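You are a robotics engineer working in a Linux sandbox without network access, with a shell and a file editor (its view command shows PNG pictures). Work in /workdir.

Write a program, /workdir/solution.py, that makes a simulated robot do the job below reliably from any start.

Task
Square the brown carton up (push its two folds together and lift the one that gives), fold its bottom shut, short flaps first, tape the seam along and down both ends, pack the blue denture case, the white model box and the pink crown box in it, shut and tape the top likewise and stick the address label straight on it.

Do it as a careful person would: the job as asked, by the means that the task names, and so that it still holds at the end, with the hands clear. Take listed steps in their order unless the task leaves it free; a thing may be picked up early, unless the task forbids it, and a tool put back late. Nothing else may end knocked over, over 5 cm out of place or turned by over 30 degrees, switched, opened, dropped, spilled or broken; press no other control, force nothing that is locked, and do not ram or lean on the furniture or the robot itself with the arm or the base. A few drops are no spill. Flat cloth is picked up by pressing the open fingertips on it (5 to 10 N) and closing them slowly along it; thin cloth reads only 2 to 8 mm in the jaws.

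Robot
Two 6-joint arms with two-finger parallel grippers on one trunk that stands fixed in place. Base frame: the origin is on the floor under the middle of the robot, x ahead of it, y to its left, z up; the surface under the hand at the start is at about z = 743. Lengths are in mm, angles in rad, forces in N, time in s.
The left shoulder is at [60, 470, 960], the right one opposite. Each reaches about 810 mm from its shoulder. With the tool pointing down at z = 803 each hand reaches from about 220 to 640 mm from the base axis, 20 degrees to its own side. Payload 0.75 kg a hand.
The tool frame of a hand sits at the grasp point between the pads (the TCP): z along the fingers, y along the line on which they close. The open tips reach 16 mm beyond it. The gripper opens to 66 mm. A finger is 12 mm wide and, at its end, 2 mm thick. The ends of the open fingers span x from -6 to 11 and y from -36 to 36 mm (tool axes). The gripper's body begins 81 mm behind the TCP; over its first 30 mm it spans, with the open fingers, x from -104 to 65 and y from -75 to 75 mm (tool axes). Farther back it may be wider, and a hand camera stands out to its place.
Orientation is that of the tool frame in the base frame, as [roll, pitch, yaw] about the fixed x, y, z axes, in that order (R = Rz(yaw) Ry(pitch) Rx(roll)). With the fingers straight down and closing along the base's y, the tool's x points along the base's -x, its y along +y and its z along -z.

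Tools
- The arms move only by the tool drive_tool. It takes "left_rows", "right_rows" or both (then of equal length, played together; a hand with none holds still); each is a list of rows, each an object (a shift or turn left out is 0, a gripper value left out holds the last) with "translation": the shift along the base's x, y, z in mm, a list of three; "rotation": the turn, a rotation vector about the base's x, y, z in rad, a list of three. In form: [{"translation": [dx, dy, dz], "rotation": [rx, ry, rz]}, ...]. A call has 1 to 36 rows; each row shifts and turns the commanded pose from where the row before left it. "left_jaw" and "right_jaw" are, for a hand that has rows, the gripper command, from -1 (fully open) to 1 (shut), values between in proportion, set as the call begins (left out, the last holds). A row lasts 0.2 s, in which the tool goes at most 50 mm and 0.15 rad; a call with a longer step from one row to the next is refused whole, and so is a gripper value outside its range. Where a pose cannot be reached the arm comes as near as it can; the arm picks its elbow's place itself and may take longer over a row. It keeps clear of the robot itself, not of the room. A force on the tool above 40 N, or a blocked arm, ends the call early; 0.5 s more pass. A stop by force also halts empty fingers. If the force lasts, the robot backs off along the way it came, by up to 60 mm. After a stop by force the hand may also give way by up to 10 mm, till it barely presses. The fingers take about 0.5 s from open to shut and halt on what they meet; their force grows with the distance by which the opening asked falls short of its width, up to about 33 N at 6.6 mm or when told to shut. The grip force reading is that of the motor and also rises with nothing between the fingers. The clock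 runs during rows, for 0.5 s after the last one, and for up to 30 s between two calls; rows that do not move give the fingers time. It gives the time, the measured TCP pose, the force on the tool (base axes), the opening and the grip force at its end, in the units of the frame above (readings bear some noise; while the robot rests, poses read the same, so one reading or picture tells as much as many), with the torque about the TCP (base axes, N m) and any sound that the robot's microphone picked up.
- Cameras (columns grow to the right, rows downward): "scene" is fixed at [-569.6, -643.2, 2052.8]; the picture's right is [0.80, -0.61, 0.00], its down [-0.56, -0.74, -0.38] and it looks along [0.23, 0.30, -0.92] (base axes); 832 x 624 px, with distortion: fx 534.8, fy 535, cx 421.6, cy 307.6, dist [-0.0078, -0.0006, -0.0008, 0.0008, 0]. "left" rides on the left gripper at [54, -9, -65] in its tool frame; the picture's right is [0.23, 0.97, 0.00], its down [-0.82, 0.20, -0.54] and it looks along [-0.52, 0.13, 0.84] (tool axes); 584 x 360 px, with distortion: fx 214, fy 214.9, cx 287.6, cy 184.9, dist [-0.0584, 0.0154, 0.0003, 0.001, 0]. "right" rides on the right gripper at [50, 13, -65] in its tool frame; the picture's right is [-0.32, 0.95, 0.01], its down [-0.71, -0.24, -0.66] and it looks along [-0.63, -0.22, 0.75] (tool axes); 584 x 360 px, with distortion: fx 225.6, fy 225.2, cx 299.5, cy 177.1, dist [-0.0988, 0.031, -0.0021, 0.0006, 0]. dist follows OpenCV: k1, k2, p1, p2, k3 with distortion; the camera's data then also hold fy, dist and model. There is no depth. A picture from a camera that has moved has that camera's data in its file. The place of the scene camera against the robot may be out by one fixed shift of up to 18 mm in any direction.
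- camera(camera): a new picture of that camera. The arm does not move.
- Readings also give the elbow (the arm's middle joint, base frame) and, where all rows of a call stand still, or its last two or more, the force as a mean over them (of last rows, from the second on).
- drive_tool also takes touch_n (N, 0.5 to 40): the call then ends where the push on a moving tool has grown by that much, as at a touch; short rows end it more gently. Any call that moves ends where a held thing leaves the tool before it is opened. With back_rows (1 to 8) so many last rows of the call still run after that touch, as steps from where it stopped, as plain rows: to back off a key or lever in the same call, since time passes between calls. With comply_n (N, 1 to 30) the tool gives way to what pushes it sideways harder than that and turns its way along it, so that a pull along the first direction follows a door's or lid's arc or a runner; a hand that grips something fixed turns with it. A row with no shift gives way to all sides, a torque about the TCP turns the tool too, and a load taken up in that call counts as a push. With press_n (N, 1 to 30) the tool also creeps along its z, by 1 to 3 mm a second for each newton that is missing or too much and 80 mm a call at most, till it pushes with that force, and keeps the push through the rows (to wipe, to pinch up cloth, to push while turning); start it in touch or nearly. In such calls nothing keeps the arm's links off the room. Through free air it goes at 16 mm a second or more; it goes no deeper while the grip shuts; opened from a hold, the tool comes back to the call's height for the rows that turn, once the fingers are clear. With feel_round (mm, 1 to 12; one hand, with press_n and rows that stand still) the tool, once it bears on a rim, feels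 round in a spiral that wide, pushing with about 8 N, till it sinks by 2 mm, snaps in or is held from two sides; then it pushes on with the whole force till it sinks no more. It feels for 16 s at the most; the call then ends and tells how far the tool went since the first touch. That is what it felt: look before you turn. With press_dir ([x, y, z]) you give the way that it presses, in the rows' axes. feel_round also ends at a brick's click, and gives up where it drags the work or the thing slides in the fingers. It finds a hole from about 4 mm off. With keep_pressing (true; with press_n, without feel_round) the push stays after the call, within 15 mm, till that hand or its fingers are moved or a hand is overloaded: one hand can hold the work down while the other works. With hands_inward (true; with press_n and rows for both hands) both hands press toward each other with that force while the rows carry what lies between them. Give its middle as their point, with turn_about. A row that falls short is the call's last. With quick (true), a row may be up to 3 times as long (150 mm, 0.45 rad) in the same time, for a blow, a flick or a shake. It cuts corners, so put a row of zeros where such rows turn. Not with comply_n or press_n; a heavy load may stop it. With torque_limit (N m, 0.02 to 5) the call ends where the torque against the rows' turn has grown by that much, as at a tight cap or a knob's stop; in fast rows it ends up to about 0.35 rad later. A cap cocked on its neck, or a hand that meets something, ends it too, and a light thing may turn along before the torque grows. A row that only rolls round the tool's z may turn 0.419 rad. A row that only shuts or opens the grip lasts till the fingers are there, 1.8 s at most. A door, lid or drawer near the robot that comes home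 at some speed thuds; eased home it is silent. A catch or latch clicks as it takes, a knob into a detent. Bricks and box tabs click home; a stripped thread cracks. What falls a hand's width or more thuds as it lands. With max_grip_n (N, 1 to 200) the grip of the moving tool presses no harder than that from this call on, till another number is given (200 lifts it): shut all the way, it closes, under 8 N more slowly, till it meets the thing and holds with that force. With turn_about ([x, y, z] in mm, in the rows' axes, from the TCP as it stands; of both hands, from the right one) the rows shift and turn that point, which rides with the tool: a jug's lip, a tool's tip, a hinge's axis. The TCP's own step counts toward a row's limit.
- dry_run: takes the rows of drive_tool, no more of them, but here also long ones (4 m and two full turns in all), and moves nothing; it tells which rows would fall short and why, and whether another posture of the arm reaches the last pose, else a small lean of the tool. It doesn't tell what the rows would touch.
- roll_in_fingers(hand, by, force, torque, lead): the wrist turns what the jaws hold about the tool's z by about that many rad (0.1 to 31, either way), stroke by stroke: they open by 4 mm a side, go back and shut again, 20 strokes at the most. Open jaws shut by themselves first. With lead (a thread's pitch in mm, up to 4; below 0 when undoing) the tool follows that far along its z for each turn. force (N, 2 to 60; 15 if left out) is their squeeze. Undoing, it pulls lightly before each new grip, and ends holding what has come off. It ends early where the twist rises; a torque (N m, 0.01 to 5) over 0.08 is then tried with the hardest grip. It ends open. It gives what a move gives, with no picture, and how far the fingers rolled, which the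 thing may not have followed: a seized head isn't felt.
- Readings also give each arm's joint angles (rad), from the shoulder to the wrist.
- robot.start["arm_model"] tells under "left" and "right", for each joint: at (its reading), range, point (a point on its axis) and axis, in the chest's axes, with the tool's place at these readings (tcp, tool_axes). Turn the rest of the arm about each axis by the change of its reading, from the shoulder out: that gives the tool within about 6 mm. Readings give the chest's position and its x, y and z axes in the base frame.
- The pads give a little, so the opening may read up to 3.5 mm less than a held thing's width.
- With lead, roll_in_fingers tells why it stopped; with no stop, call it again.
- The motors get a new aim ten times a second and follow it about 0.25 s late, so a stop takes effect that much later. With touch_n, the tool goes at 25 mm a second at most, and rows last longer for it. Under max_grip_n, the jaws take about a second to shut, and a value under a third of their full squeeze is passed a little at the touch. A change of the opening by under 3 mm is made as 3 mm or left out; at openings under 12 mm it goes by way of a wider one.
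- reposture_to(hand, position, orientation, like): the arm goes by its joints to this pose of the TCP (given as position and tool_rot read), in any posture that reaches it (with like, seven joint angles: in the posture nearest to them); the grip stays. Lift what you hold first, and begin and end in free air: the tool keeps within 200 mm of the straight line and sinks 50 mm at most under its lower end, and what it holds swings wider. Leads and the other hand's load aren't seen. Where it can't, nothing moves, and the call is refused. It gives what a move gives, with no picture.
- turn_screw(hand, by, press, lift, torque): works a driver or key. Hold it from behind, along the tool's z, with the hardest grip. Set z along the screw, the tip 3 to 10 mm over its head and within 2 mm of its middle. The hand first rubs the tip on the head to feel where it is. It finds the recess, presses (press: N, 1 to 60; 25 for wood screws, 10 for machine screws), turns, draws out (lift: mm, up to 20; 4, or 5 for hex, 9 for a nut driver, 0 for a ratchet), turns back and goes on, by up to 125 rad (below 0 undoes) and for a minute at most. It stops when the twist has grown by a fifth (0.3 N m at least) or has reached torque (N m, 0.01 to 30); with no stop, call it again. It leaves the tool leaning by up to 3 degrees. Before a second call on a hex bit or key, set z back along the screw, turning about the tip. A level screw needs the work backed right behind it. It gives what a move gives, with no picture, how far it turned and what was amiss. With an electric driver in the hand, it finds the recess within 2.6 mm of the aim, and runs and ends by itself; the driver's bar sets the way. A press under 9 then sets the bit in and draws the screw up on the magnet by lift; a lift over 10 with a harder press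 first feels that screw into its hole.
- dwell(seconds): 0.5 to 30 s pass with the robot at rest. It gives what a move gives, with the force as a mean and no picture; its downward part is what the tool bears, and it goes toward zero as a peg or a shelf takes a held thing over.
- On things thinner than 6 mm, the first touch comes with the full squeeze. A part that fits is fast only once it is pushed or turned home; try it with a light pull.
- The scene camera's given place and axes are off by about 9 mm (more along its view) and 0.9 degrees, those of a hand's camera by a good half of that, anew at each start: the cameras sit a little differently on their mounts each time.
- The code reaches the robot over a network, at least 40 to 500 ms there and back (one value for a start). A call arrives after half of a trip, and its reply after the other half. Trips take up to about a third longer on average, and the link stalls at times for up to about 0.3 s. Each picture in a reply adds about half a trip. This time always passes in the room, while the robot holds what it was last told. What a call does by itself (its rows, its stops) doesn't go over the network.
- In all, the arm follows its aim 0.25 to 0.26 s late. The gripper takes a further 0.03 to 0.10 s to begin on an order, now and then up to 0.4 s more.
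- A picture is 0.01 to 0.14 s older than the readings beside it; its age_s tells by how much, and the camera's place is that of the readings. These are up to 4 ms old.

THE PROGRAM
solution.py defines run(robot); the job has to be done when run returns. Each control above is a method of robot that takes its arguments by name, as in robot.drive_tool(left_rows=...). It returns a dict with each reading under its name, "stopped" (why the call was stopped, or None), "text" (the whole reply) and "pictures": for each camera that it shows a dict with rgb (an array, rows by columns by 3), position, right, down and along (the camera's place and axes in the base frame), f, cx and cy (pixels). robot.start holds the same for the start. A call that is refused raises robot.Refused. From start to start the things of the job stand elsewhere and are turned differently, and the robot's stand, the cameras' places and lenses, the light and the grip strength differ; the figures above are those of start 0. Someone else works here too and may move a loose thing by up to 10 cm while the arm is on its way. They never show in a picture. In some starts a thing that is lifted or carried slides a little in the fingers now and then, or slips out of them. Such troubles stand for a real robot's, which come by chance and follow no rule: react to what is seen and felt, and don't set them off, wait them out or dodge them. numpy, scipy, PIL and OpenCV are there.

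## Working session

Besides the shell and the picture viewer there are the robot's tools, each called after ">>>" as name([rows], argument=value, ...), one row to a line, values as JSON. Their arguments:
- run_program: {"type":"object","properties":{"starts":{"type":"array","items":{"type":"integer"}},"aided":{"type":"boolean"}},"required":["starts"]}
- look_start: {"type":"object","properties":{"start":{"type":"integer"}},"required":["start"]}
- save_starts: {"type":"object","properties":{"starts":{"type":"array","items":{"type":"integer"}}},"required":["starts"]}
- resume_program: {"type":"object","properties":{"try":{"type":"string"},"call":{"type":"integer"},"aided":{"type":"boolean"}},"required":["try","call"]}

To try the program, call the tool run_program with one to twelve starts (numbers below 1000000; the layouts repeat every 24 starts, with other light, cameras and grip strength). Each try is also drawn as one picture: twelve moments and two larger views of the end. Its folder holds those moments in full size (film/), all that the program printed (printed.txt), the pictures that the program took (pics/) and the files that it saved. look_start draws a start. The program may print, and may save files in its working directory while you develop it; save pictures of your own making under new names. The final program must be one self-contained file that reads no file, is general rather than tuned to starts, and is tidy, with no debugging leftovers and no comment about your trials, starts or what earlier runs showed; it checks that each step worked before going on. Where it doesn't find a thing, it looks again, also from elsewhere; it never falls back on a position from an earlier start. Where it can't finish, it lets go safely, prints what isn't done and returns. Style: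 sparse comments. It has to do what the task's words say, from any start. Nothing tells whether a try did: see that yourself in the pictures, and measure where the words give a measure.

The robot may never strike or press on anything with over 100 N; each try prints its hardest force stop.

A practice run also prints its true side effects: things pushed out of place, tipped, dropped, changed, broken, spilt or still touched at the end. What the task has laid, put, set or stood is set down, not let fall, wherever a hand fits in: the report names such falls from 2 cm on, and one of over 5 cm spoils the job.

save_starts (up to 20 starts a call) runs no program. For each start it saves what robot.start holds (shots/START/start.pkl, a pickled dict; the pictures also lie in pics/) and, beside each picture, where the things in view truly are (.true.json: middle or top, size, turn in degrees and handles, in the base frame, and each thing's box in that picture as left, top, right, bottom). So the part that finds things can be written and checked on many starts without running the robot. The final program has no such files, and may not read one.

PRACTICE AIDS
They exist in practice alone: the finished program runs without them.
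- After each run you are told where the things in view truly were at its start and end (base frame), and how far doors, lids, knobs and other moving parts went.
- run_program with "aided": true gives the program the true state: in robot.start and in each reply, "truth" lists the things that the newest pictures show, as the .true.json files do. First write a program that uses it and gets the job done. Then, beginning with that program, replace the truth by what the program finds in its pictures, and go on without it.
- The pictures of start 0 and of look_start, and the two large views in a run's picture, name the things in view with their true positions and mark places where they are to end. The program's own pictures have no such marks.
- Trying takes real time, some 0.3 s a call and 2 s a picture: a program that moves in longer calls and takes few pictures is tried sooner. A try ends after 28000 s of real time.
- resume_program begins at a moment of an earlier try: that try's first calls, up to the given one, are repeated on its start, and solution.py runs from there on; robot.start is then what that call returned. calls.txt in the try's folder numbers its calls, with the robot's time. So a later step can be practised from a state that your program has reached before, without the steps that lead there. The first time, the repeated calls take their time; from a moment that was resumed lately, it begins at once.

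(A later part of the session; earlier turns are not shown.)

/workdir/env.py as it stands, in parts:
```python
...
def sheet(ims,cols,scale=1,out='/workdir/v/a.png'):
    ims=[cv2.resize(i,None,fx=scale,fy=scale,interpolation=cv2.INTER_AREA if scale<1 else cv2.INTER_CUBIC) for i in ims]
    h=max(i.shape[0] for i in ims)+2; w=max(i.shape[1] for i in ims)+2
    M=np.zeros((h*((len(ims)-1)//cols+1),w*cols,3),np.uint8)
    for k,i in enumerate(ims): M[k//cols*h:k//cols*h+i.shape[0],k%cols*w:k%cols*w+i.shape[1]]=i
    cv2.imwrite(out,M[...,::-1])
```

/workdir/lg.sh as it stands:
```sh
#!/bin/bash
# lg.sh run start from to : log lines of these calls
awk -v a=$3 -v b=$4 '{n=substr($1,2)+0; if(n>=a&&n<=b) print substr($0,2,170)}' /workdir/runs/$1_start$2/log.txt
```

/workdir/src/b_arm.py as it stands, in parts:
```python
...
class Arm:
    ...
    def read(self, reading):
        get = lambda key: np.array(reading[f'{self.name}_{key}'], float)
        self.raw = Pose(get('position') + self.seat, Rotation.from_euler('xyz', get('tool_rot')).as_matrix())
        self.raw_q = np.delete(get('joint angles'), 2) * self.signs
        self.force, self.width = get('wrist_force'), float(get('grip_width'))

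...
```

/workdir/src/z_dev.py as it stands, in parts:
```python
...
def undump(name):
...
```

```bash
cd /workdir && cat env.py t1.py src/z_dev.py src/y_job.py; ls runs/083_start65 | head -50
```

```text
import glob as _g
for _f in sorted(_g.glob('/workdir/src/[a-z]_*.py')): exec(compile(open(_f).read(),_f,'exec'))
def sheet(ims,cols,scale=1,out='/workdir/v/a.png'):
    ims=[cv2.resize(i,None,fx=scale,fy=scale,interpolation=cv2.INTER_AREA if scale<1 else cv2.INTER_CUBIC) for i in ims]
    h=max(i.shape[0] for i in ims)+2; w=max(i.shape[1] for i in ims)+2
    M=np.zeros((h*((len(ims)-1)//cols+1),w*cols,3),np.uint8)
    for k,i in enumerate(ims): M[k//cols*h:k//cols*h+i.shape[0],k%cols*w:k%cols*w+i.shape[1]]=i
    cv2.imwrite(out,M[...,::-1])
exec(open('env.py').read())
def draw(v,O,x,col=(255,0,0),k=2):
    im=cv2.resize(v.rgb,None,fx=k,fy=k,interpolation=cv2.INTER_CUBIC)
    for w,_,_,px,_ in O.seen(x):
        if w is v:
            for p in px: cv2.circle(im,tuple(np.rint((p+.5)*k-.5).astype(int).tolist()),1,col,-1)
    return im
def crop(v,O,x,k=3,r=40):
    c=np.clip(v.project(np.mean([b.pose.p for b in O.shape(x)],0))[0],r,np.array(v.size)-r).astype(int); return draw(v,O,x,k=k)[(c[1]-r)*k:(c[1]+r)*k,(c[0]-r)*k:(c[0]+r)*k]
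def plan_view(job,polys=(),k=.36):
    im=cv2.resize(np.where(job.space>0,200,90).astype(np.uint8).T[::-1,::-1].copy(),None,fx=5*k,fy=5*k,interpolation=0); im=np.dstack([im]*3).copy()
    P=lambda p:np.rint((vec(AREA[1][1],AREA[1][0])-np.array(p)[...,1::-1])*k).astype(np.int32)
    for n,ts in job.things.items():
        for t in ts:
            if n in('table','stand'): continue
            if isinstance(t,Block): cv2.polylines(im,[cv2.convexHull(P(t.corners))],True,(120,60,0) if n=='carton' else (0,0,255))
            else: [cv2.circle(im,tuple(p.tolist()),1,(255,0,255)) for p in P(t)]
    for p,c in polys: cv2.polylines(im,[P(p)],True,c)
    return im
def why(a,poses):
    poses=filled(poses)
    for q in a.ik(poses[0]):
        t=[q]
        for p in poses[1:]: t.append(a.ik(p,t[-1]))
        r=[a.room(q) for q in t]; i=int(np.argmin(r)); print('  ',a.name,'room %.2f at %d/%d'%(r[i],i,len(t)),deg(t[i]).round(),'first',deg(t[0]).round()[3:],'last',deg(t[-1]).round()[3:],'jump %.2f'%abs(np.diff(t,axis=0)).max(initial=0))
import pickle, time, os, sys, traceback
np.set_printoptions(precision=1, suppress=True, linewidth=170)
class Spy:
    def __init__(s, robot, n=0, T=None):
        s.r = robot; s.start = robot.start; s.Refused = robot.Refused; s.n = n; s.T = T or {}; s.now = {}; s.fresh = set(); s.t0 = time.time()
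        s.note(robot.start); s.last = robot.start; s.file = open('log.txt', 'w')
    def note(s, o):
        if o.get('truth') is not None:
            s.now = {t['name']: t for t in o['truth']}; s.T.update(s.now); s.fresh |= set(s.now)
    def log(s, *a): print('#%d' % s.n, *a, file=s.file, flush=True)
    def __getattr__(s, name):
        if name.startswith('__'): raise AttributeError(name)
        def f(**kw):
            s.n += 1
            try: o = getattr(s.r, name)(**kw)
            except s.Refused as e:
                s.log('REFUSED', name, e); raise
            s.note(o)
            if name in ('drive_tool', 'reposture_to'):
                s.last = o; s.fresh = set()
                extra = [l for l in o['text'].split('\n') if l and not l.startswith(('left_', 'right_', 'left joints', 'right joints', 'chest', 'time', 'stops so far'))]
                if extra: s.log('  ', ' | '.join(extra)[:200])
            return o
        return f
    def state(s):
        out = []
        for n, t in s.now.items():
            if 'carton' in n and 'leaflet' not in n and 'inside' not in n and t.get('size', [0])[0] < 250:
                n = ''.join('k' if w == 'back' else w[0] for w in n.split()[2:] if w != 'flap') or 'C'
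                if n in ('kw', 'rw') or abs(t.get('now', 9)) < 2: continue
                out.append('%s=%d' % (n, t['now']) if 'now' in t else '%s=%s y%d t%d' % (n, [int(v) for v in t['centre']], t['yaw'], t['tilt']))
        return ' '.join(sorted(out))
class Pk(pickle.Pickler):
    def persistent_id(s, o):
        if isinstance(o, type) and globals().get(o.__name__) is o and o is not Rotation: return o.__name__
        if isinstance(o, Spy): return '@robot'
class Un(pickle.Unpickler):
    def persistent_load(s, n): return globals().get('spy') if n == '@robot' else globals()[n]
def dump(o, name):
    with open(name, 'wb') as f: Pk(f, 4).dump(o)
def undump(name):
    o = Un(open(name, 'rb')).load(); job = o[0] if isinstance(o, tuple) else o
    if isinstance(job, Job) and not hasattr(job, 'gun_home'):
        job.gun_home, job.in_hand = job.gun.x, None; job.packed = {b: vec(39 * s, 0, 0) for b, s in getattr(job, 'packed', {}).items()}
        for a in job.arms: a.least_width = -1
        for b, (s, r, p, d) in zip(job.boxes, (((83,57,38),8,(.625,.425,0),(3,4,2)),((78,54,46),0,(1,.3,.35),0),((45,37,25),4.5,(.74,.415,0),(0,1,2)))):
            b.size, b.radius, b.patch, b.tumbled, b.upright = vec(*s), r, p, False, True; b.x[4:] += d
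    if isinstance(job, Job) and job.gun.x is not None and len(job.gun.x) == 4:
        job.gun.x = vec(*job.gun.x, 0, 0); job.gun_home = job.gun.x if job.gun_home is None else vec(*job.gun_home[:4], 0, 0)
        if hasattr(job, 'held'): job.held.x = job.held.x - vec(0, 0, 4 * ('x' in job.held.__dict__), 0, 0, 0)
    if isinstance(job, Job):
        for a in job.arms: a.__dict__.setdefault('adrift', False)
    return o
def trace(*a):
    if 'spy' not in globals(): return print(*a)
    if a[0] == 'bare': a = ('bare', *['%d..%d' % (g[0], g[-1]) for g in np.split(a[1], np.flatnonzero(np.diff(a[1]) > 4) + 1) if len(g)])
    spy.log('>', *a)
    if a[0] == 'FAILED': print(spy.n, *a)
View.__getstate__ = lambda s: {k: v for k, v in s.__dict__.items() if k not in ('tone', 'lines', 'features')}
def instrument():
    acc, pic = Bench.accept, Bench.pictures
    def accept(s, thing, x, score):
        if s.space is not None or score < .5: trace('see', thing.name.split()[0], ' '.join('%.0f' % v for v in x), '%.2f' % score, spy.state() if thing is s.carton else [(t['centre'], t['yaw']) for n, t in spy.now.items() if n.endswith(thing.name)])
        return acc(s, thing, x, score)
    def pictures(s, *arms):
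        v = pic(s, *arms); spy.now = {k: spy.T[k] for k in spy.fresh}
        if s.space is not None: dump((s, v, spy.now), 'v%d.pkl' % spy.n)
        return v
    note0 = Rig.note; map0 = Bench.map_table
    Bench.map_table = lambda s, views: (dump((s, views, spy.T, None), 'views.pkl'), map0(s, views))
    def note(s, reply, moved):
        goals = {a: a.goal for a in moved}; push = {a: a.push for a in moved}; ok = note0(s, reply, moved)
        if moved and s.space is not None:
            C = frame(s.carton.x) if s.carton.lying else s.carton.rim; I = lambda v: ','.join('%.0f' % k for k in v)
            at = [f for f in traceback.extract_stack() if f.name not in Rig.__dict__ and f.name[0] != '<'][-1]
            spy.log('%s:%d' % (at.name, at.lineno), *['%s tip %s lag %s push %s F %s w%.0f' % (a.name[0].upper(), I(C.inv() @ (a.pose @ (2.5, 0, 16))), I(C.R.T @ (goals[a].p - a.pose.p)), I(C.R.T @ push[a]), I(C.R.T @ a.force), a.width) for a in moved])
        return ok
    Bench.accept, Bench.pictures, Rig.note = accept, pictures, note
def dev(robot, steps, state=None):
    global spy
    spy = Spy(robot); instrument()
    if state: job, spy.n, spy.T = undump('/workdir/runs/%s.pkl' % state)
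    else: job = Job(spy)
    for step in steps.split():
        try: eval('job.' + step + '()' * ('(' not in step))
        except Failed as e: trace('FAILED', step, e, [f.name + ':%d' % f.lineno for f in traceback.extract_tb(e.__traceback__)[2:]]); dump((job, spy.n, spy.T), 'fail.pkl'); break
        dump((job, spy.n, spy.T), '%d.pkl' % spy.n); trace('==', step, 'cpu %.0f' % time.process_time())
    return job
def true_grip(job):
    t = spy.now.get('red tape gun') if 'spy' in globals() else None
    if not t: return ''
    c, h = job.right.pose.inv() @ vec(*t['centre']), job.right.pose.inv() @ vec(*t['handles'][0]); d = c - h
    return 'true swing %.0f pry %.0f h %s' % (deg(np.arctan2(d[2], -d[0])), deg(np.arcsin(d[1] / norm(d)) - np.arctan2(17, 93)), h.round())

# ---------------------------------------------------------------- the job

class Job(Squaring, Folding, Taping, Packing, Labelling):
    def packing_spots(self, arm, reach):
        def cost(placed, yaw):
            gaps = [norm(placed(rim_points(104, 74)) - box.x[:3], axis=-1).min(1) for box in self.boxes]
            return (self.room_cost(placed, yaw, 5) + ((distance(arm, placed(NONE)[:, 0]) - reach) / 14) ** 2
                    + sum(beyond(-gap, -100, 20) for gap in gaps))
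        return (spot for spot in self.spots(cost, YAWS[::2]) if distance(arm, spot.p) < 585)

    def work_margin(self, rim):
        return min([self.margin(ways, 'carton') for ways in self.folding_ways(rim)]
                   + [self.margin(ways, 'carton', self.gun.name) for ways in self.taping_ways(rim)])

    def clear_space(self):
        """Moves aside a box that leaves the carton no spot within easy reach of both hands."""
        margin = lambda spot: min(self.work_margin(spot.raised(HEIGHT + FLAP)), self.standing_room(spot) - 20,
                                  self.lifting_margin(self.carton.turned(spot), spot) + 10)
        for _ in range(3):
            boxes = {box.name: self.things.pop(box.name) for box in self.boxes}
            best, cleared = choose(self.work_spots(), margin, 18, 30)
            self.things.update(boxes)
            if choose(self.work_spots(), margin, 13, 30)[1] >= min(cleared - 5, 13):
                return
            wanted = [Block(best, (LENGTH + 100, WIDTH, 200))]
            box = choose(sorted(self.boxes, key=lambda b: wanted[0].distance(b.x[:3])), lambda b: self.plan_fetching(b)[0][0], 4)[0]
            if not self.attempt(lambda: self.move_box(box, self.left, wanted, lambda spot: wanted[0].distance(spot.p) - 70)):
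                self.recover(box)

    def turn(self, spots, later):
        for gap in (CLAMP, 26, 46, CLAMP):
            if self.carton.x[4] > SKEW and self.carton.lying:
                self.square()
            self.slide_for(self.turning_spots, lambda spot: 3 * self.lifting_margin(self.carton, spot), (0, -15))
            if self.turn_over(spots(), later, gap):
                return
        raise Failed('the carton does not turn over')

    def stand_on_top(self):
        self.turn(self.work_spots, lambda spot: self.work_margin(spot.raised(HEIGHT + FLAP)) / 2)

    def lay_on_side(self):
        self.turn(lambda: self.turning_spots(flaps=45), lambda spot: self.plan_turn(self.carton.turned(spot), spot)[1])

    def stand_upright(self):
        def fetching(blocks):
            lying, self.things['carton'] = self.things['carton'], blocks
            margins = [self.plan_fetching(box)[0][0] for box in self.boxes]
            self.things['carton'] = lying
            return vec(*margins)

        def later(spot):
            upright, margin = self.carton.turned(spot), self.standing_room(spot) - 12
            return margin if margin < 0 else min(margin, 10 + min(fetching(upright.blocks(upright.x)) - unhindered))

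        unhindered = fetching([])
        self.turn(lambda: itertools.chain(itertools.islice(self.packing_spots(self.left, 565), 12),
                                          self.packing_spots(self.right, 415)), later)

    def keep_in_reach(self):
        """Slides the carton to where both hands can fold, tape and label it."""
        def margin(spot):
            rim = spot.raised(self.carton.rim.p[2] - self.floor)
            return min(self.work_margin(rim), 2 * self.plan_label(rim)[1] + 2 if self.packed else 99)
        self.slide_for(self.work_spots, margin, (6, 2, 0))

    def finish(self):
        """Puts down what the hands still hold and takes them clear."""
        if len(self.right.load) and not self.in_hand:
            self.put_gun_away()
        for box in self.boxes:
            self.put_back(box)
        for arm in self.arms:
            self.attempt(lambda: self.station(arm))
        self.attempt(lambda: self.jaws(self.both(lambda e: OPEN)))


def run(robot):
    job = Job(robot)
    stages = [('find the things', job.survey), ('square the carton up', job.clear_space, job.square),
              ('fold the bottom shut', job.stand_on_top, job.keep_in_reach, job.fold_flaps), ('tape the bottom', job.keep_in_reach, job.tape),
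              ('pack the three things', job.lay_on_side, job.stand_upright, job.pack),
              ('fold the top shut', job.keep_in_reach, job.fold_flaps), ('tape the top', job.keep_in_reach, job.tape),
              ('stick the label on', job.stick_label)]
    try:
        while stages:
            for step in stages[0][1:]:
                step()
            del stages[0]
    except (Failed, robot.Refused) as trouble:
        print(f'Stopped: {trouble}. Not done: {", ".join(stage[0] for stage in stages)}.')
    job.finish()
1034.pkl
1098.pkl
1101.pkl
120.pkl
171.pkl
202.pkl
271.pkl
427.pkl
458.pkl
491.pkl
755.pkl
779.pkl
852.pkl
calls.txt
film
film.png
log.txt
pics
printed.txt
solution.py
v1005.pkl
v1008.pkl
v1020.pkl
v1023.pkl
v1028.pkl
v1031.pkl
v1034.pkl
v1038.pkl
v1041.pkl
v1047.pkl
v1055.pkl
v1058.pkl
v1065.pkl
v1068.pkl
v1093.pkl
v1098.pkl
v125.pkl
v138.pkl
v171.pkl
v197.pkl
v202.pkl
v222.pkl
v254.pkl
v271.pkl
v275.pkl
v278.pkl
v293.pkl
v296.pkl
v300.pkl
v303.pkl
```

```bash
cd /workdir && grep -h "> inside" runs/08[0-3]_*/log.txt runs/07*_*/log.txt runs/06*_*/log.txt | awk '{print $4, $NF}' | sort | awk '{a[$1]=a[$1]" "$2} END {for (k in a) print k, a[k]}'; grep "> inside white" runs/08[23]_*/log.txt | cut -c6-90; grep -h "> inside" runs/083_start65/log.txt; ls runs/083_start65/v7*.pkl; cat src/c_view.py
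```

```text
white  0.5 0.53 0.56 0.61 0.68 0.7 0.77 0.8 0.8 0.81 0.82 0.85 0.86 0.86 0.88 0.88 0.88 0.88 0.89 0.9 0.91 0.91 0.91 0.91 0.93 0.93 0.93 0.94 0.94 0.94 0.95 0.95 0.96 0.97 12.] 13.] 15.]
pink  0.29 0.31 0.32 0.37 0.38 0.38 0.42 0.44 0.44 0.44 0.45 0.45 0.45 0.45 0.46 0.46 0.47 0.48 0.48 0.48 0.48 0.49 0.54 0.54 0.55 0.56 0.57 0.57 0.57 0.59 0.6 0.61 0.65 0.68 0.89 0.9 0.92 0.92 0.93 0.94 0.94 0.95 0.95 0.95 0.96 0.96 58.] 59.]
blue  0.55 0.55 0.56 0.58 0.6 0.6 0.62 0.64 0.64 0.65 0.66 0.67 0.68 0.69 0.69 0.69 0.69 0.71 0.72 0.73 0.73 0.74 0.75 0.76 0.76 0.77 0.78 0.79 0.79 0.79 0.8 0.8 0.81 0.81 15.] 16.] 17.]
082_start25/log.txt:#551 > inside white model box [44. 21.  8.] 0.94
082_start27/log.txt:#621 > inside white model box [45. 26.  8.] 0.93
082_start28/log.txt:#656 > inside white model box [44. 26.  8.] 0.97
082_start29/log.txt:#670 > inside white model box [42. 23.  7.] 0.68
082_start30/log.txt:#588 > inside white model box [-41.  23.   6.] 0.61
082_start34/log.txt:#579 > inside white model box [41. 24.  7.] 0.56
082_start36/log.txt:#642 > inside white model box [-43.  22.   7.] 0.86
082_start38/log.txt:#602 > inside white model box [45. 22.  8.] 0.85
082_start40/log.txt:#545 > inside white model box [44. 19.  7.] 0.7
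082_start47/log.txt:#751 > inside white model box [44. 22.  7.] 0.91
083_start28/log.txt:#588 > inside white model box [45. 19.  7.] 0.96
083_start33/log.txt:#587 > inside white model box [-46.  18.   7.] 0.81
083_start34/log.txt:#590 > inside white model box [39. 21.  6.] 0.8
083_start47/log.txt:#696 > inside white model box [44. 19.  7.] 0.9
083_start50/log.txt:#652 > inside white model box [45. 22.  6.] 0.94
083_start55/log.txt:#575 > inside white model box [44. 26.  7.] 0.88
083_start56/log.txt:#705 > inside white model box [41. 20.  7.] 0.88
083_start63/log.txt:#542 > inside white model box [44. 20.  7.] 0.88
083_start65/log.txt:#754 > inside white model box [-17.  11.   7.] 0.53
083_start69/log.txt:#606 > inside white model box [41. 21.  7.] 0.89
#589 > inside blue denture case [-41.  15.   7.] 0.74
#624 > inside pink crown box [-51.  59.   7.] 0.44
#754 > inside white model box [-17.  11.   7.] 0.53
runs/083_start65/v708.pkl
runs/083_start65/v711.pkl
runs/083_start65/v714.pkl
runs/083_start65/v719.pkl
runs/083_start65/v724.pkl
runs/083_start65/v730.pkl
runs/083_start65/v748.pkl
runs/083_start65/v751.pkl
runs/083_start65/v754.pkl
runs/083_start65/v779.pkl
# ---------------------------------------------------------------- cameras

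HUES = {'blue': (212, 18, 0.3), 'green': (158, 22, 0.25), 'pink': (335, 22, 0.18), 'red': (0, 17, 0.42), 'brown': (34, 15, 0.27)}


class View:
    """An undistorted picture from a hand's camera, with the parts that the robot covers masked."""

    def __init__(self, rig, arm, picture):
        self.arm, self.q = arm, arm.raw_q
        R = Rotation.from_matrix(np.column_stack([picture[k] for k in ('right', 'down', 'along')])).as_matrix()
        self.mount = arm.fk(self.q).inv() @ Pose(picture['position'] + arm.seat, R)
        self.focus, self.centre = vec(picture['f'], picture.get('fy', picture['f'])), vec(picture['cx'], picture['cy'])
        K = np.vstack([np.column_stack([np.diag(self.focus), self.centre]), UP])
        rgb = np.asarray(picture['rgb'], np.uint8)
        self.size = rgb.shape[1::-1]
        grid = cv2.initUndistortRectifyMap(K, vec(*picture.get('dist', np.zeros(5))), None, K, self.size, cv2.CV_32FC2)[0]
        self.rgb = cv2.remap(rgb, grid, None, cv2.INTER_CUBIC, borderMode=cv2.BORDER_REPLICATE)
        self.place()
        self.clear = np.zeros(rgb.shape[:2], np.uint8)
        self.clear[3:-3, 3:-3] = 1
        tip, root = (vec(*itertools.product(*ranges)) for ranges in (((-8, 13), (-2, 5), (18,)), ((-38, 25), (-2, 27), (-50,))))
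        for side in (-1, 1):
            finger = (np.linspace(tip, root, 12).reshape(-1, 3) + EY * arm.width / 2) * vec(1, side, 1)
            pixels, depth = self.project(arm.pose @ finger)
            cv2.fillConvexPoly(self.clear, cv2.convexHull(pixels[depth > 8].astype(np.int32)), 0)
        balls = rig.other(arm).balls(rig.other(arm).q)
        balls = np.delete(balls, np.arange(len(rig.other(arm).load)) + 2 * len(FINGER) + len(PALM), 0)
        for pixel, depth, radius in zip(*self.project(balls[:, :3]), balls[:, 3]):
            if depth > radius + 20:
                cv2.circle(self.clear, tuple(map(int, pixel)), int(1.25 * radius * self.focus[0] / depth), 0, -1)

    def place(self):
        self.pose = self.arm.fk(self.q + self.arm.offset) @ self.mount @ self.arm.eye

    def project(self, points):
        c = (points - self.pose.p) @ self.pose.R
        return c[..., :2] / np.maximum(c[..., 2:], 1e-2) * self.focus + self.centre, c[..., 2]

    def pick(self, image, points):
        """The image's values at the points, and which of them are in sight."""
        pixels = self.project(points)[0].astype(np.float32)
        shape, pixels = pixels.shape[:-1], pixels.reshape(len(pixels), -1, 2)
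        return (cv2.remap(image, pixels, None, cv2.INTER_LINEAR).reshape(shape + image.shape[2:]),
                cv2.remap(self.clear, pixels, None, cv2.INTER_NEAREST).reshape(shape) > 0)

    @cached_property
    def tone(self):
        """Brightness and two colour differences, all logarithmic."""
        r, g, b = cv2.split(np.log(cv2.GaussianBlur(self.rgb.astype(np.float32), None, 0.6) + 12))
        return np.dstack([(r + g + b) / 3, 2 * (r - g), 1.5 * (g - b)])

    def mask(self, colour):
        hue, saturation, value = cv2.split(cv2.cvtColor((self.rgb / self.arm.white).astype(np.float32), cv2.COLOR_RGB2HSV))
        if colour == 'white':
            return (saturation < np.where(hue > 150, 0.2, 0.12)) & (value > 0.6)
        middle, spread, least = HUES[colour]
        return (abs(wrap(hue - middle, 360)) < spread) & (saturation > least) & (value > 0.25)

    @cached_property
    def features(self):
        sift = cv2.SIFT_create(900, contrastThreshold=0.012, enable_precise_upscale=True)
        keys, marks = sift.detectAndCompute(cv2.cvtColor(self.rgb, cv2.COLOR_RGB2GRAY), cv2.erode(self.clear, np.ones((9, 9))))
        marks = np.zeros((0, 128)) if marks is None else np.sqrt(marks / marks.sum(1, keepdims=True))
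        return (np.reshape([k.pt for k in keys], (-1, 2)) - self.centre) / self.focus, marks

    @cached_property
    def lines(self):
        """For twelve directions, at half size: how much an edge across that direction stands out nearby."""
        slope = slopes(cv2.GaussianBlur(self.tone, None, 0.8))
        floor = 2 * np.median(np.sqrt(slope[0] + slope[2]))
        maps = [cv2.dilate(ridges(slope, 15 * k, floor) * self.clear, np.ones((3, 3))) for k in range(12)]
        maps = np.array([cv2.pyrDown(m) for m in maps])
        return (maps - maps.mean(0)).astype(np.float16)


def slopes(image):
    u, v = np.gradient(image, axis=(1, 0))
    return (u * u).sum(-1), (u * v).sum(-1), (v * v).sum(-1)


def ridges(slope, angle, floor):
    c, s = float(cosd(angle)), float(sind(angle))
    across = c * c * slope[0] + 2 * c * s * slope[1] + s * s * slope[2]
    ridge = np.maximum(np.sqrt(abs(across)) - 1.7 * np.sqrt(abs(slope[0] + slope[2] - across)), 0)
    return ridge / (ridge + floor + 1e-4)


def tie_points(views, gate):
    """Points that three or more views share, and rows of view, point and normalised picture position."""
    uv, marks = zip(*(view.features for view in views))
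    rays = [unit(np.column_stack([u, np.ones(len(u))])) @ view.pose.R.T for u, view in zip(uv, views)]
    first, links = np.cumsum([0] + [len(u) for u in uv]), [np.zeros((0, 2), int)]
    for i, j in itertools.combinations([i for i in range(len(views)) if len(uv[i]) > 15], 2):
        normals = unit(np.cross(rays[i], views[i].pose.p - views[j].pose.p))
        alike = marks[i] @ marks[j].T * (abs(normals @ rays[j].T) < gate)
        mate = alike.argmax(1)
        second, best = np.sqrt(np.maximum(2 - 2 * np.partition(alike, -2)[:, -2:], 0)).T
        own = np.flatnonzero((best < 0.78 * second) & (best < 0.5) & (alike.argmax(0)[mate] == np.arange(len(mate))))
        if gate > 0.02:
            agree = cv2.findEssentialMat(uv[i][own], uv[j][mate[own]], np.eye(3), cv2.RANSAC, 0.999, 1 / 220)[1] if len(own) > 13 else None
            own = own[agree.ravel() > 0] if np.count_nonzero(agree) > 12 else own[:0]
        links.append(np.column_stack([own + first[i], mate[own] + first[j]]))
    links, uv, rays = np.vstack(links), np.vstack(uv), np.vstack(rays)
    group = connected_components(sparse.coo_matrix((np.ones(len(links)), links.T), (len(uv),) * 2), directed=False)[1]
    camera = np.repeat(np.arange(len(views)), np.diff(first))
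    origins = np.array([v.pose.p for v in views])[camera]
    points, seen = [], []
    for label in np.flatnonzero(np.bincount(group) >= 3):
        own = np.flatnonzero(group == label)
        across = np.eye(3) - rays[own, :, None] * rays[own, None]
        point = np.linalg.lstsq(across.sum(0), np.einsum('nij,nj->i', across, origins[own]), rcond=None)[0]
        sight = point - origins[own]
        if len(set(camera[own])) >= 0.8 * len(own) and (unit(sight) * rays[own]).sum(1).min() > np.cos(gate) \
                and 100 < norm(sight, axis=1).min() < 1000:
            seen += [(camera[i], len(points), *uv[i]) for i in own]
            points.append(point)
    return np.reshape(points, (-1, 3)), np.reshape(seen, (-1, 4))


def calibrate(arms, views, gate):
    """Finds the joint offsets and the seats of arms and cameras by bundle adjustment. Returns the points that fit well."""
    points, seen = tie_points(views, gate)
    if len(points) < 40:
        raise Failed('the pictures share too little to calibrate the arms')
    camera, point = seen[:, :2].T.astype(int)
    spread = np.concatenate([rad([1, 0.4, 0.4, 3, 1.5, 2.4]), [3] * 5, [6], rad([0.3] * 3)])

    def cameras(x):
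        for arm, v in zip(arms, x.reshape(2, -1) * spread):
            arm.adjust(v[:6], v[6:9], Pose(v[9:12], turn(v[12:])))
        for view in views:
            view.place()
        return np.array([v.pose.p for v in views]), np.array([v.pose.R for v in views])

    def blocks(values, columns, count):
        shape = (values.shape[1] * len(values), values.shape[2] * count)
        return sparse.bsr_matrix((values, columns, np.arange(len(values) + 1)), shape=shape).tocsr()

    x = np.ravel([np.concatenate([arm.offset, arm.seat, arm.eye.p, turn_of(arm.eye.R)]) / spread for arm in arms])
    for k in range(18):
        moved = [cameras(x + d) for d in np.eye(len(x)) * 1e-3]
        C, R = cameras(x)
        D = np.array([np.hstack([c - C, turn_of(r @ R.transpose(0, 2, 1))]).ravel() for c, r in moved]).T * 1e3
        sight = points[point] - C[camera]
        local = np.einsum('nij,ni->nj', R[camera], sight)
        uv = local[:, :2] / local[:, 2:]
        miss = (uv - seen[:, 2:]) * 220
        weight = 1 / np.hypot(max(0.5, 60 * gate * 0.65 ** k), norm(miss, axis=1))
        P = np.concatenate([np.tile(np.eye(2), (len(uv), 1, 1)), -uv[:, :, None]], 2)
        P = P * (220 * weight / local[:, 2])[:, None, None] @ R[camera].transpose(0, 2, 1)
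        Jc = blocks(np.concatenate([-P, np.cross(P, sight[:, None])], 2), camera, len(views))
        Jp = blocks(P, point, len(points))
        V = np.tile(np.eye(3) * 1e-4, (len(points), 1, 1))
        np.add.at(V, point, P.transpose(0, 2, 1) @ P)
        doubt = np.linalg.inv(V)
        V, W, r = blocks(doubt, np.arange(len(points)), len(points)), Jc.T @ Jp, (miss * weight[:, None]).ravel()
        H = D.T @ (Jc.T @ Jc - W @ V @ W.T).toarray() @ D + np.eye(len(x))
        step = -np.linalg.solve(H, D.T @ (Jc.T @ r - W @ (V @ (Jp.T @ r))) + x)
        x += step
        points -= (V @ (Jp.T @ r + W.T @ (D @ step))).reshape(-1, 3)
    cameras(x)
    return points[(np.bincount(point, norm(miss, axis=1) < 1) >= 3) & (np.trace(doubt, axis1=1, axis2=2) < 60)]


def balance(arm, views):
    """Takes the brightest of the nearly grey things in an arm's views for white."""
    pixels = np.vstack([view.rgb[::3, ::3].reshape(-1, 3) for view in views if view.arm is arm])
    pixels = pixels[pixels.max(1) < 250]
    arm.white = np.median(pixels[pixels.min(1) >= np.percentile(pixels.min(1), 98.5)], axis=0)


def looking(arm, target, bearing, slope, distance):
    """A tool pose whose camera sees the target past the fingers."""
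    R = pointing(90 - slope, bearing)
    return Pose(target - R[:, 2] * distance, R @ ry(-deg(np.arcsin(arm.sight[0])) - 18)) @ Pose(-CAMERA)
```

```bash
cd /workdir && cat > t14.py <<'E'
exec(open('t1.py').read())
ims=[]
for a in sys.argv[2:]:
    job,v,T=undump('runs/%s.pkl'%a)
    ims+=[w.rgb for w in v]
sheet(ims,int(sys.argv[1]))
E
export OMP_NUM_THREADS=1; python3 t14.py 2 083_start65/v751 083_start65/v754 083_start65/v624 083_start61/v513 083_start65/v730 082_start34/v579; ./lg.sh 083 65 600 700 | cut -c1-150
```

```text
600 > see pink 466 39 736 54 45 37 25 0.48 [([457.0, 45.0, 746.0], -130.0)]
601 pick_up:2049 R tip -165,169,-52 lag -2,-2,-1 push 0,0,0 F 8,-11,2 w66
602 pick_up:2050 R tip -168,167,-52 lag 0,-0,-1 push 0,0,0 F 8,-9,2 w66
603 pick_up:2050 R tip -168,168,-52 lag 1,-1,-1 push 0,0,0 F 4,-5,2 w66
604 pick_up:2050 R tip -167,165,-55 lag -0,2,2 push 0,0,0 F -7,10,-3 w66
606 > see pink 466 38 736 51 45 37 25 0.55 [([457.0, 45.0, 746.0], -130.0)]
607 pick_up:2058 R tip -168,163,-57 lag 1,4,5 push 0,0,0 F -7,11,-2 w57
608 pick_up:2060 R tip -170,172,-82 lag -0,1,1 push 0,0,0 F 7,-10,3 w57
609 pick_up:2064 R tip -171,173,-82 lag 1,0,1 push 0,0,0 F 6,-8,2 w37
609 > picked pink crown box right [45. 37. 25.] 37.0 1
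610 pick_up:2071 R tip -160,152,19 lag 1,1,5 push 0,0,0 F -2,3,-4 w37
611 set_down:2076 R tip -10,2,124 lag -0,-1,1 push 0,0,0 F -3,5,-0 w37
612 set_down:2078 R tip -10,1,123 lag -0,-0,2 push 0,0,0 F -3,6,-0 w37
613 set_down:2078 R tip -6,40,36 lag -2,-0,1 push 0,0,0 F 3,-5,0 w37
614 set_down:2082 R tip -7,41,37 lag -1,-2,-0 push 0,0,0 F 0,1,-3 w37
615 set_down:2078 R tip -40,39,-10 lag 1,-0,2 push 0,0,0 F -1,1,3 w37
616 set_down:2083 R tip -40,38,-31 lag 1,-2,-1 push 0,0,0 F 1,0,5 w37
617 set_down:2088 R tip -39,37,-33 lag 0,-1,1 push 0,0,0 F -0,1,3 w51
618 set_down:2089 R tip -10,2,124 lag 0,-0,1 push 0,0,0 F -1,-0,-4 w51
619 look_inside:2130 R tip -19,8,55 lag -1,-0,2 push 0,0,0 F 2,-7,-0 w66
622 look_inside:2130 R tip 22,8,54 lag -2,0,3 push 0,0,0 F -2,9,-2 w66
624 > inside pink crown box [-51.  59.   7.] 0.44
625 look_inside:2139 R tip 21,8,123 lag -1,-0,4 push 0,0,0 F -1,1,-4 w66
625 > pack relay white left 10 [315.  30.] 19
626 station:1178 R tip 262,-163,213 lag -2,0,2 push 0,0,0 F 1,5,3 w66
627 pick_up:2047 L tip -283,55,47 lag 2,1,-2 push 0,0,0 F -5,-1,-0 w66
628 pick_up:2049 L tip -281,55,2 lag 1,2,-2 push 0,0,0 F 1,-1,2 w66
629 pick_up:2050 L tip -282,58,-2 lag 1,-0,2 push 0,0,0 F -7,-2,0 w66
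631 > see white 330 105 735 2 79 55 45 0.91 [([323.0, 106.0, 757.0], 2.0)]
632 pick_up:2049 L tip -282,63,-36 lag 2,0,1 push 0,0,0 F 0,0,2 w66
633 pick_up:2050 L tip -280,64,-36 lag 1,-1,1 push 0,0,0 F -8,-2,1 w66
634 pick_up:2050 L tip -280,64,-36 lag 1,-1,1 push 0,0,0 F -7,-2,2 w66
635 pick_up:2050 L tip -280,64,-36 lag 1,-1,1 push 0,0,0 F -8,-2,2 w66
637 > see white 329 105 735 2 79 55 45 0.90 [([323.0, 106.0, 757.0], 2.0)]
638 pick_up:2060 L tip -283,67,-27 lag 0,-0,-0 push 0,0,0 F 9,2,-3 w66
639 pick_up:2060 L tip -283,67,-47 lag 0,-0,-1 push 0,0,0 F 2,-0,4 w66
640 pick_up:2060 L tip -275,66,-48 lag 1,-2,-0 push 0,0,0 F -6,-1,2 w66
641 pick_up:2060 L tip -273,64,-60 lag 2,-1,-1 push 0,0,0 F -7,0,2 w66
642 pick_up:2063 L tip -271,64,-61 lag 0,-1,-1 push 0,0,0 F -8,-1,3 w66
643 pick_up:2060 L tip -270,63,-65 lag -1,0,1 push 0,0,0 F -7,-0,2 w66
644 pick_up:2064 L tip -270,63,-65 lag -1,0,1 push 0,0,0 F -5,-1,2 w54
644 > picked white model box left [79. 55. 45.] 53.8 5
645 pick_up:2071 L tip -283,55,42 lag 1,0,3 push 0,0,0 F 0,0,-6 w54
646 set_down:2076 L tip -207,21,43 lag 3,1,1 push 0,0,0 F -12,-1,-1 w54
647 set_down:2078 L tip -207,20,43 lag 3,1,1 push 0,0,0 F -11,-1,-1 w54
648 set_down:2082 L tip -204,21,45 lag -0,1,-0 push 0,0,0 F -14,-2,-2 w54
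649 set_down:2078 L tip -204,21,45 lag -0,1,-0 push 0,0,0 F -14,-1,-2 w54
650 set_down:2078 L tip -211,23,-36 lag 1,3,1 push 0,0,0 F 1,-0,0 w54
651 set_down:2082 L tip -212,25,-37 lag 1,-0,2 push 0,0,0 F 7,0,-3 w54
652 set_down:2082 L tip -213,25,-36 lag 2,0,2 push 0,0,0 F 2,0,-4 w54
653 set_down:2083 L tip -213,27,-64 lag -0,-1,-1 push 0,0,0 F 1,-1,2 w54
654 set_down:2088 L tip -214,27,-66 lag 1,-1,1 push 0,0,0 F 3,-0,2 w66
655 set_down:2089 L tip -205,23,43 lag 1,-2,1 push 0,0,0 F -0,-0,-3 w66
656 look:1264 L tip -302,9,99 lag -0,2,-3 push 0,0,0 F 8,1,-0 w66
659 look:1264 L tip -289,-49,122 lag 1,1,-1 push 0,0,0 F -7,2,-1 w66
661 > see white 316 30 736 80 79 54 47 0.93 [([311.0, 32.0, 757.0], 80.0)]
661 > pack white right 22 1 1 25
662 look:1264 L tip -169,-17,179 lag 1,2,-3 push 0,0,0 F -10,-1,-3 w66
663 look:1264 R tip 53,-110,207 lag -3,-1,1 push 0,0,0 F -2,5,3 w66
666 > see carton 362 -180 735 -70 -0 -1 1 1 1 0.72 C=[425, -152, 781] y-70 t90 kb=90 lb=89 lw=90 rb=89
667 station:1178 L tip -642,161,218 lag -1,2,-2 push 0,0,0 F 2,4,3 w66
668 pick_up:2047 R tip -206,26,44 lag -3,-0,1 push 0,0,0 F 5,-6,0 w66
669 pick_up:2049 R tip -210,28,0 lag -3,-1,-0 push 0,0,0 F 0,1,3 w66
671 > see white 316 28 736 80 79 54 47 0.62 [([311.0, 32.0, 757.0], 80.0)]
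672 pick_up:2049 R tip -218,34,-33 lag -3,-1,-0 push 0,0,0 F 6,-6,2 w66
673 pick_up:2050 R tip -221,32,-33 lag 0,-0,-0 push 0,0,0 F 6,-6,1 w66
675 > see white 316 28 736 80 79 54 47 0.42 [([311.0, 32.0, 757.0], 80.0)]
676 pick_up:2060 R tip -228,32,-29 lag -0,1,4 push 0,0,0 F -7,7,-4 w66
677 pick_up:2063 R tip -229,31,-24 lag 1,2,-0 push 0,0,0 F -1,-1,-5 w66
678 pick_up:2060 R tip -230,32,-42 lag 1,1,-3 push 0,0,0 F -1,1,2 w66
679 pick_up:2063 R tip -228,32,-45 lag -1,0,0 push 0,0,0 F 7,-6,3 w66
680 pick_up:2060 R tip -224,39,-46 lag -0,1,1 push 0,0,0 F 6,-6,2 w66
681 pick_up:2060 R tip -222,43,-59 lag -0,1,0 push 0,0,0 F 5,-8,3 w66
682 pick_up:2060 R tip -222,42,-62 lag -0,1,1 push 0,0,0 F 5,-8,2 w66
683 pick_up:2064 R tip -223,42,-62 lag 0,1,1 push 0,0,0 F 6,-8,3 w54
683 > picked white model box right [79. 54. 47.] 53.8 5
684 pick_up:2071 R tip -205,22,38 lag -2,2,6 push 0,0,0 F -1,1,-6 w54
685 set_down:2076 R tip -9,17,122 lag -1,1,3 push 0,0,0 F -2,7,-1 w54
686 set_down:2078 R tip -9,17,122 lag -1,1,3 push 0,0,0 F -3,7,-1 w54
687 set_down:2082 R tip -8,19,124 lag -2,-1,1 push 0,0,0 F 1,2,-5 w54
688 set_down:2082 R tip -10,19,126 lag -0,-1,-1 push 0,0,0 F 1,0,-5 w54
689 set_down:2078 R tip -7,39,35 lag -1,0,2 push 0,0,0 F 4,-6,-0 w54
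690 set_down:2082 R tip -8,40,36 lag -0,-0,1 push 0,0,0 F 1,0,-6 w54
691 set_down:2078 R tip 19,51,-3 lag 19,-12,-24 push 0,0,0 F -1,-10,25 w59
692 set_down:2080 R tip -10,17,122 lag 1,0,3 push 0,0,0 F -2,1,-7 w58
692 > trouble the white model box is held up on its way down ['<lambda>', 'pack_box', 'set_down']
693 attempt:1300 L tip -643,157,220 lag 1,3,-2 push 0,0,0 F 2,4,2 w66 R tip -10,17,122 lag -0,-0,-0 push 0,0,0 F -2,2,-3 w58
694 attempt:1300 L tip -641,160,327 lag -1,0,1 push 0,0,0 F -1,-4,-5 w66 R tip -9,17,228 lag -1,1,4 push 0,0,0 F -1,-0,-6 w58
695 set_down:2076 R tip -203,25,41 lag -5,-1,2 push 0,0,0 F 7,-7,-1 w58
696 set_down:2078 R tip -203,25,40 lag -4,-1,3 push 0,0,0 F 6,-7,0 w58
697 set_down:2082 R tip -209,24,42 lag 1,0,2 push 0,0,0 F -1,2,-4 w58
698 set_down:2082 R tip -207,24,43 lag -0,0,-0 push 0,0,0 F -0,1,-4 w58
699 set_down:2078 R tip -207,25,43 lag -0,-0,-0 push 0,0,0 F -3,4,-5 w58
700 set_down:2078 R tip -221,32,-34 lag -0,0,-0 push 0,0,0 F 6,-6,0 w58
```

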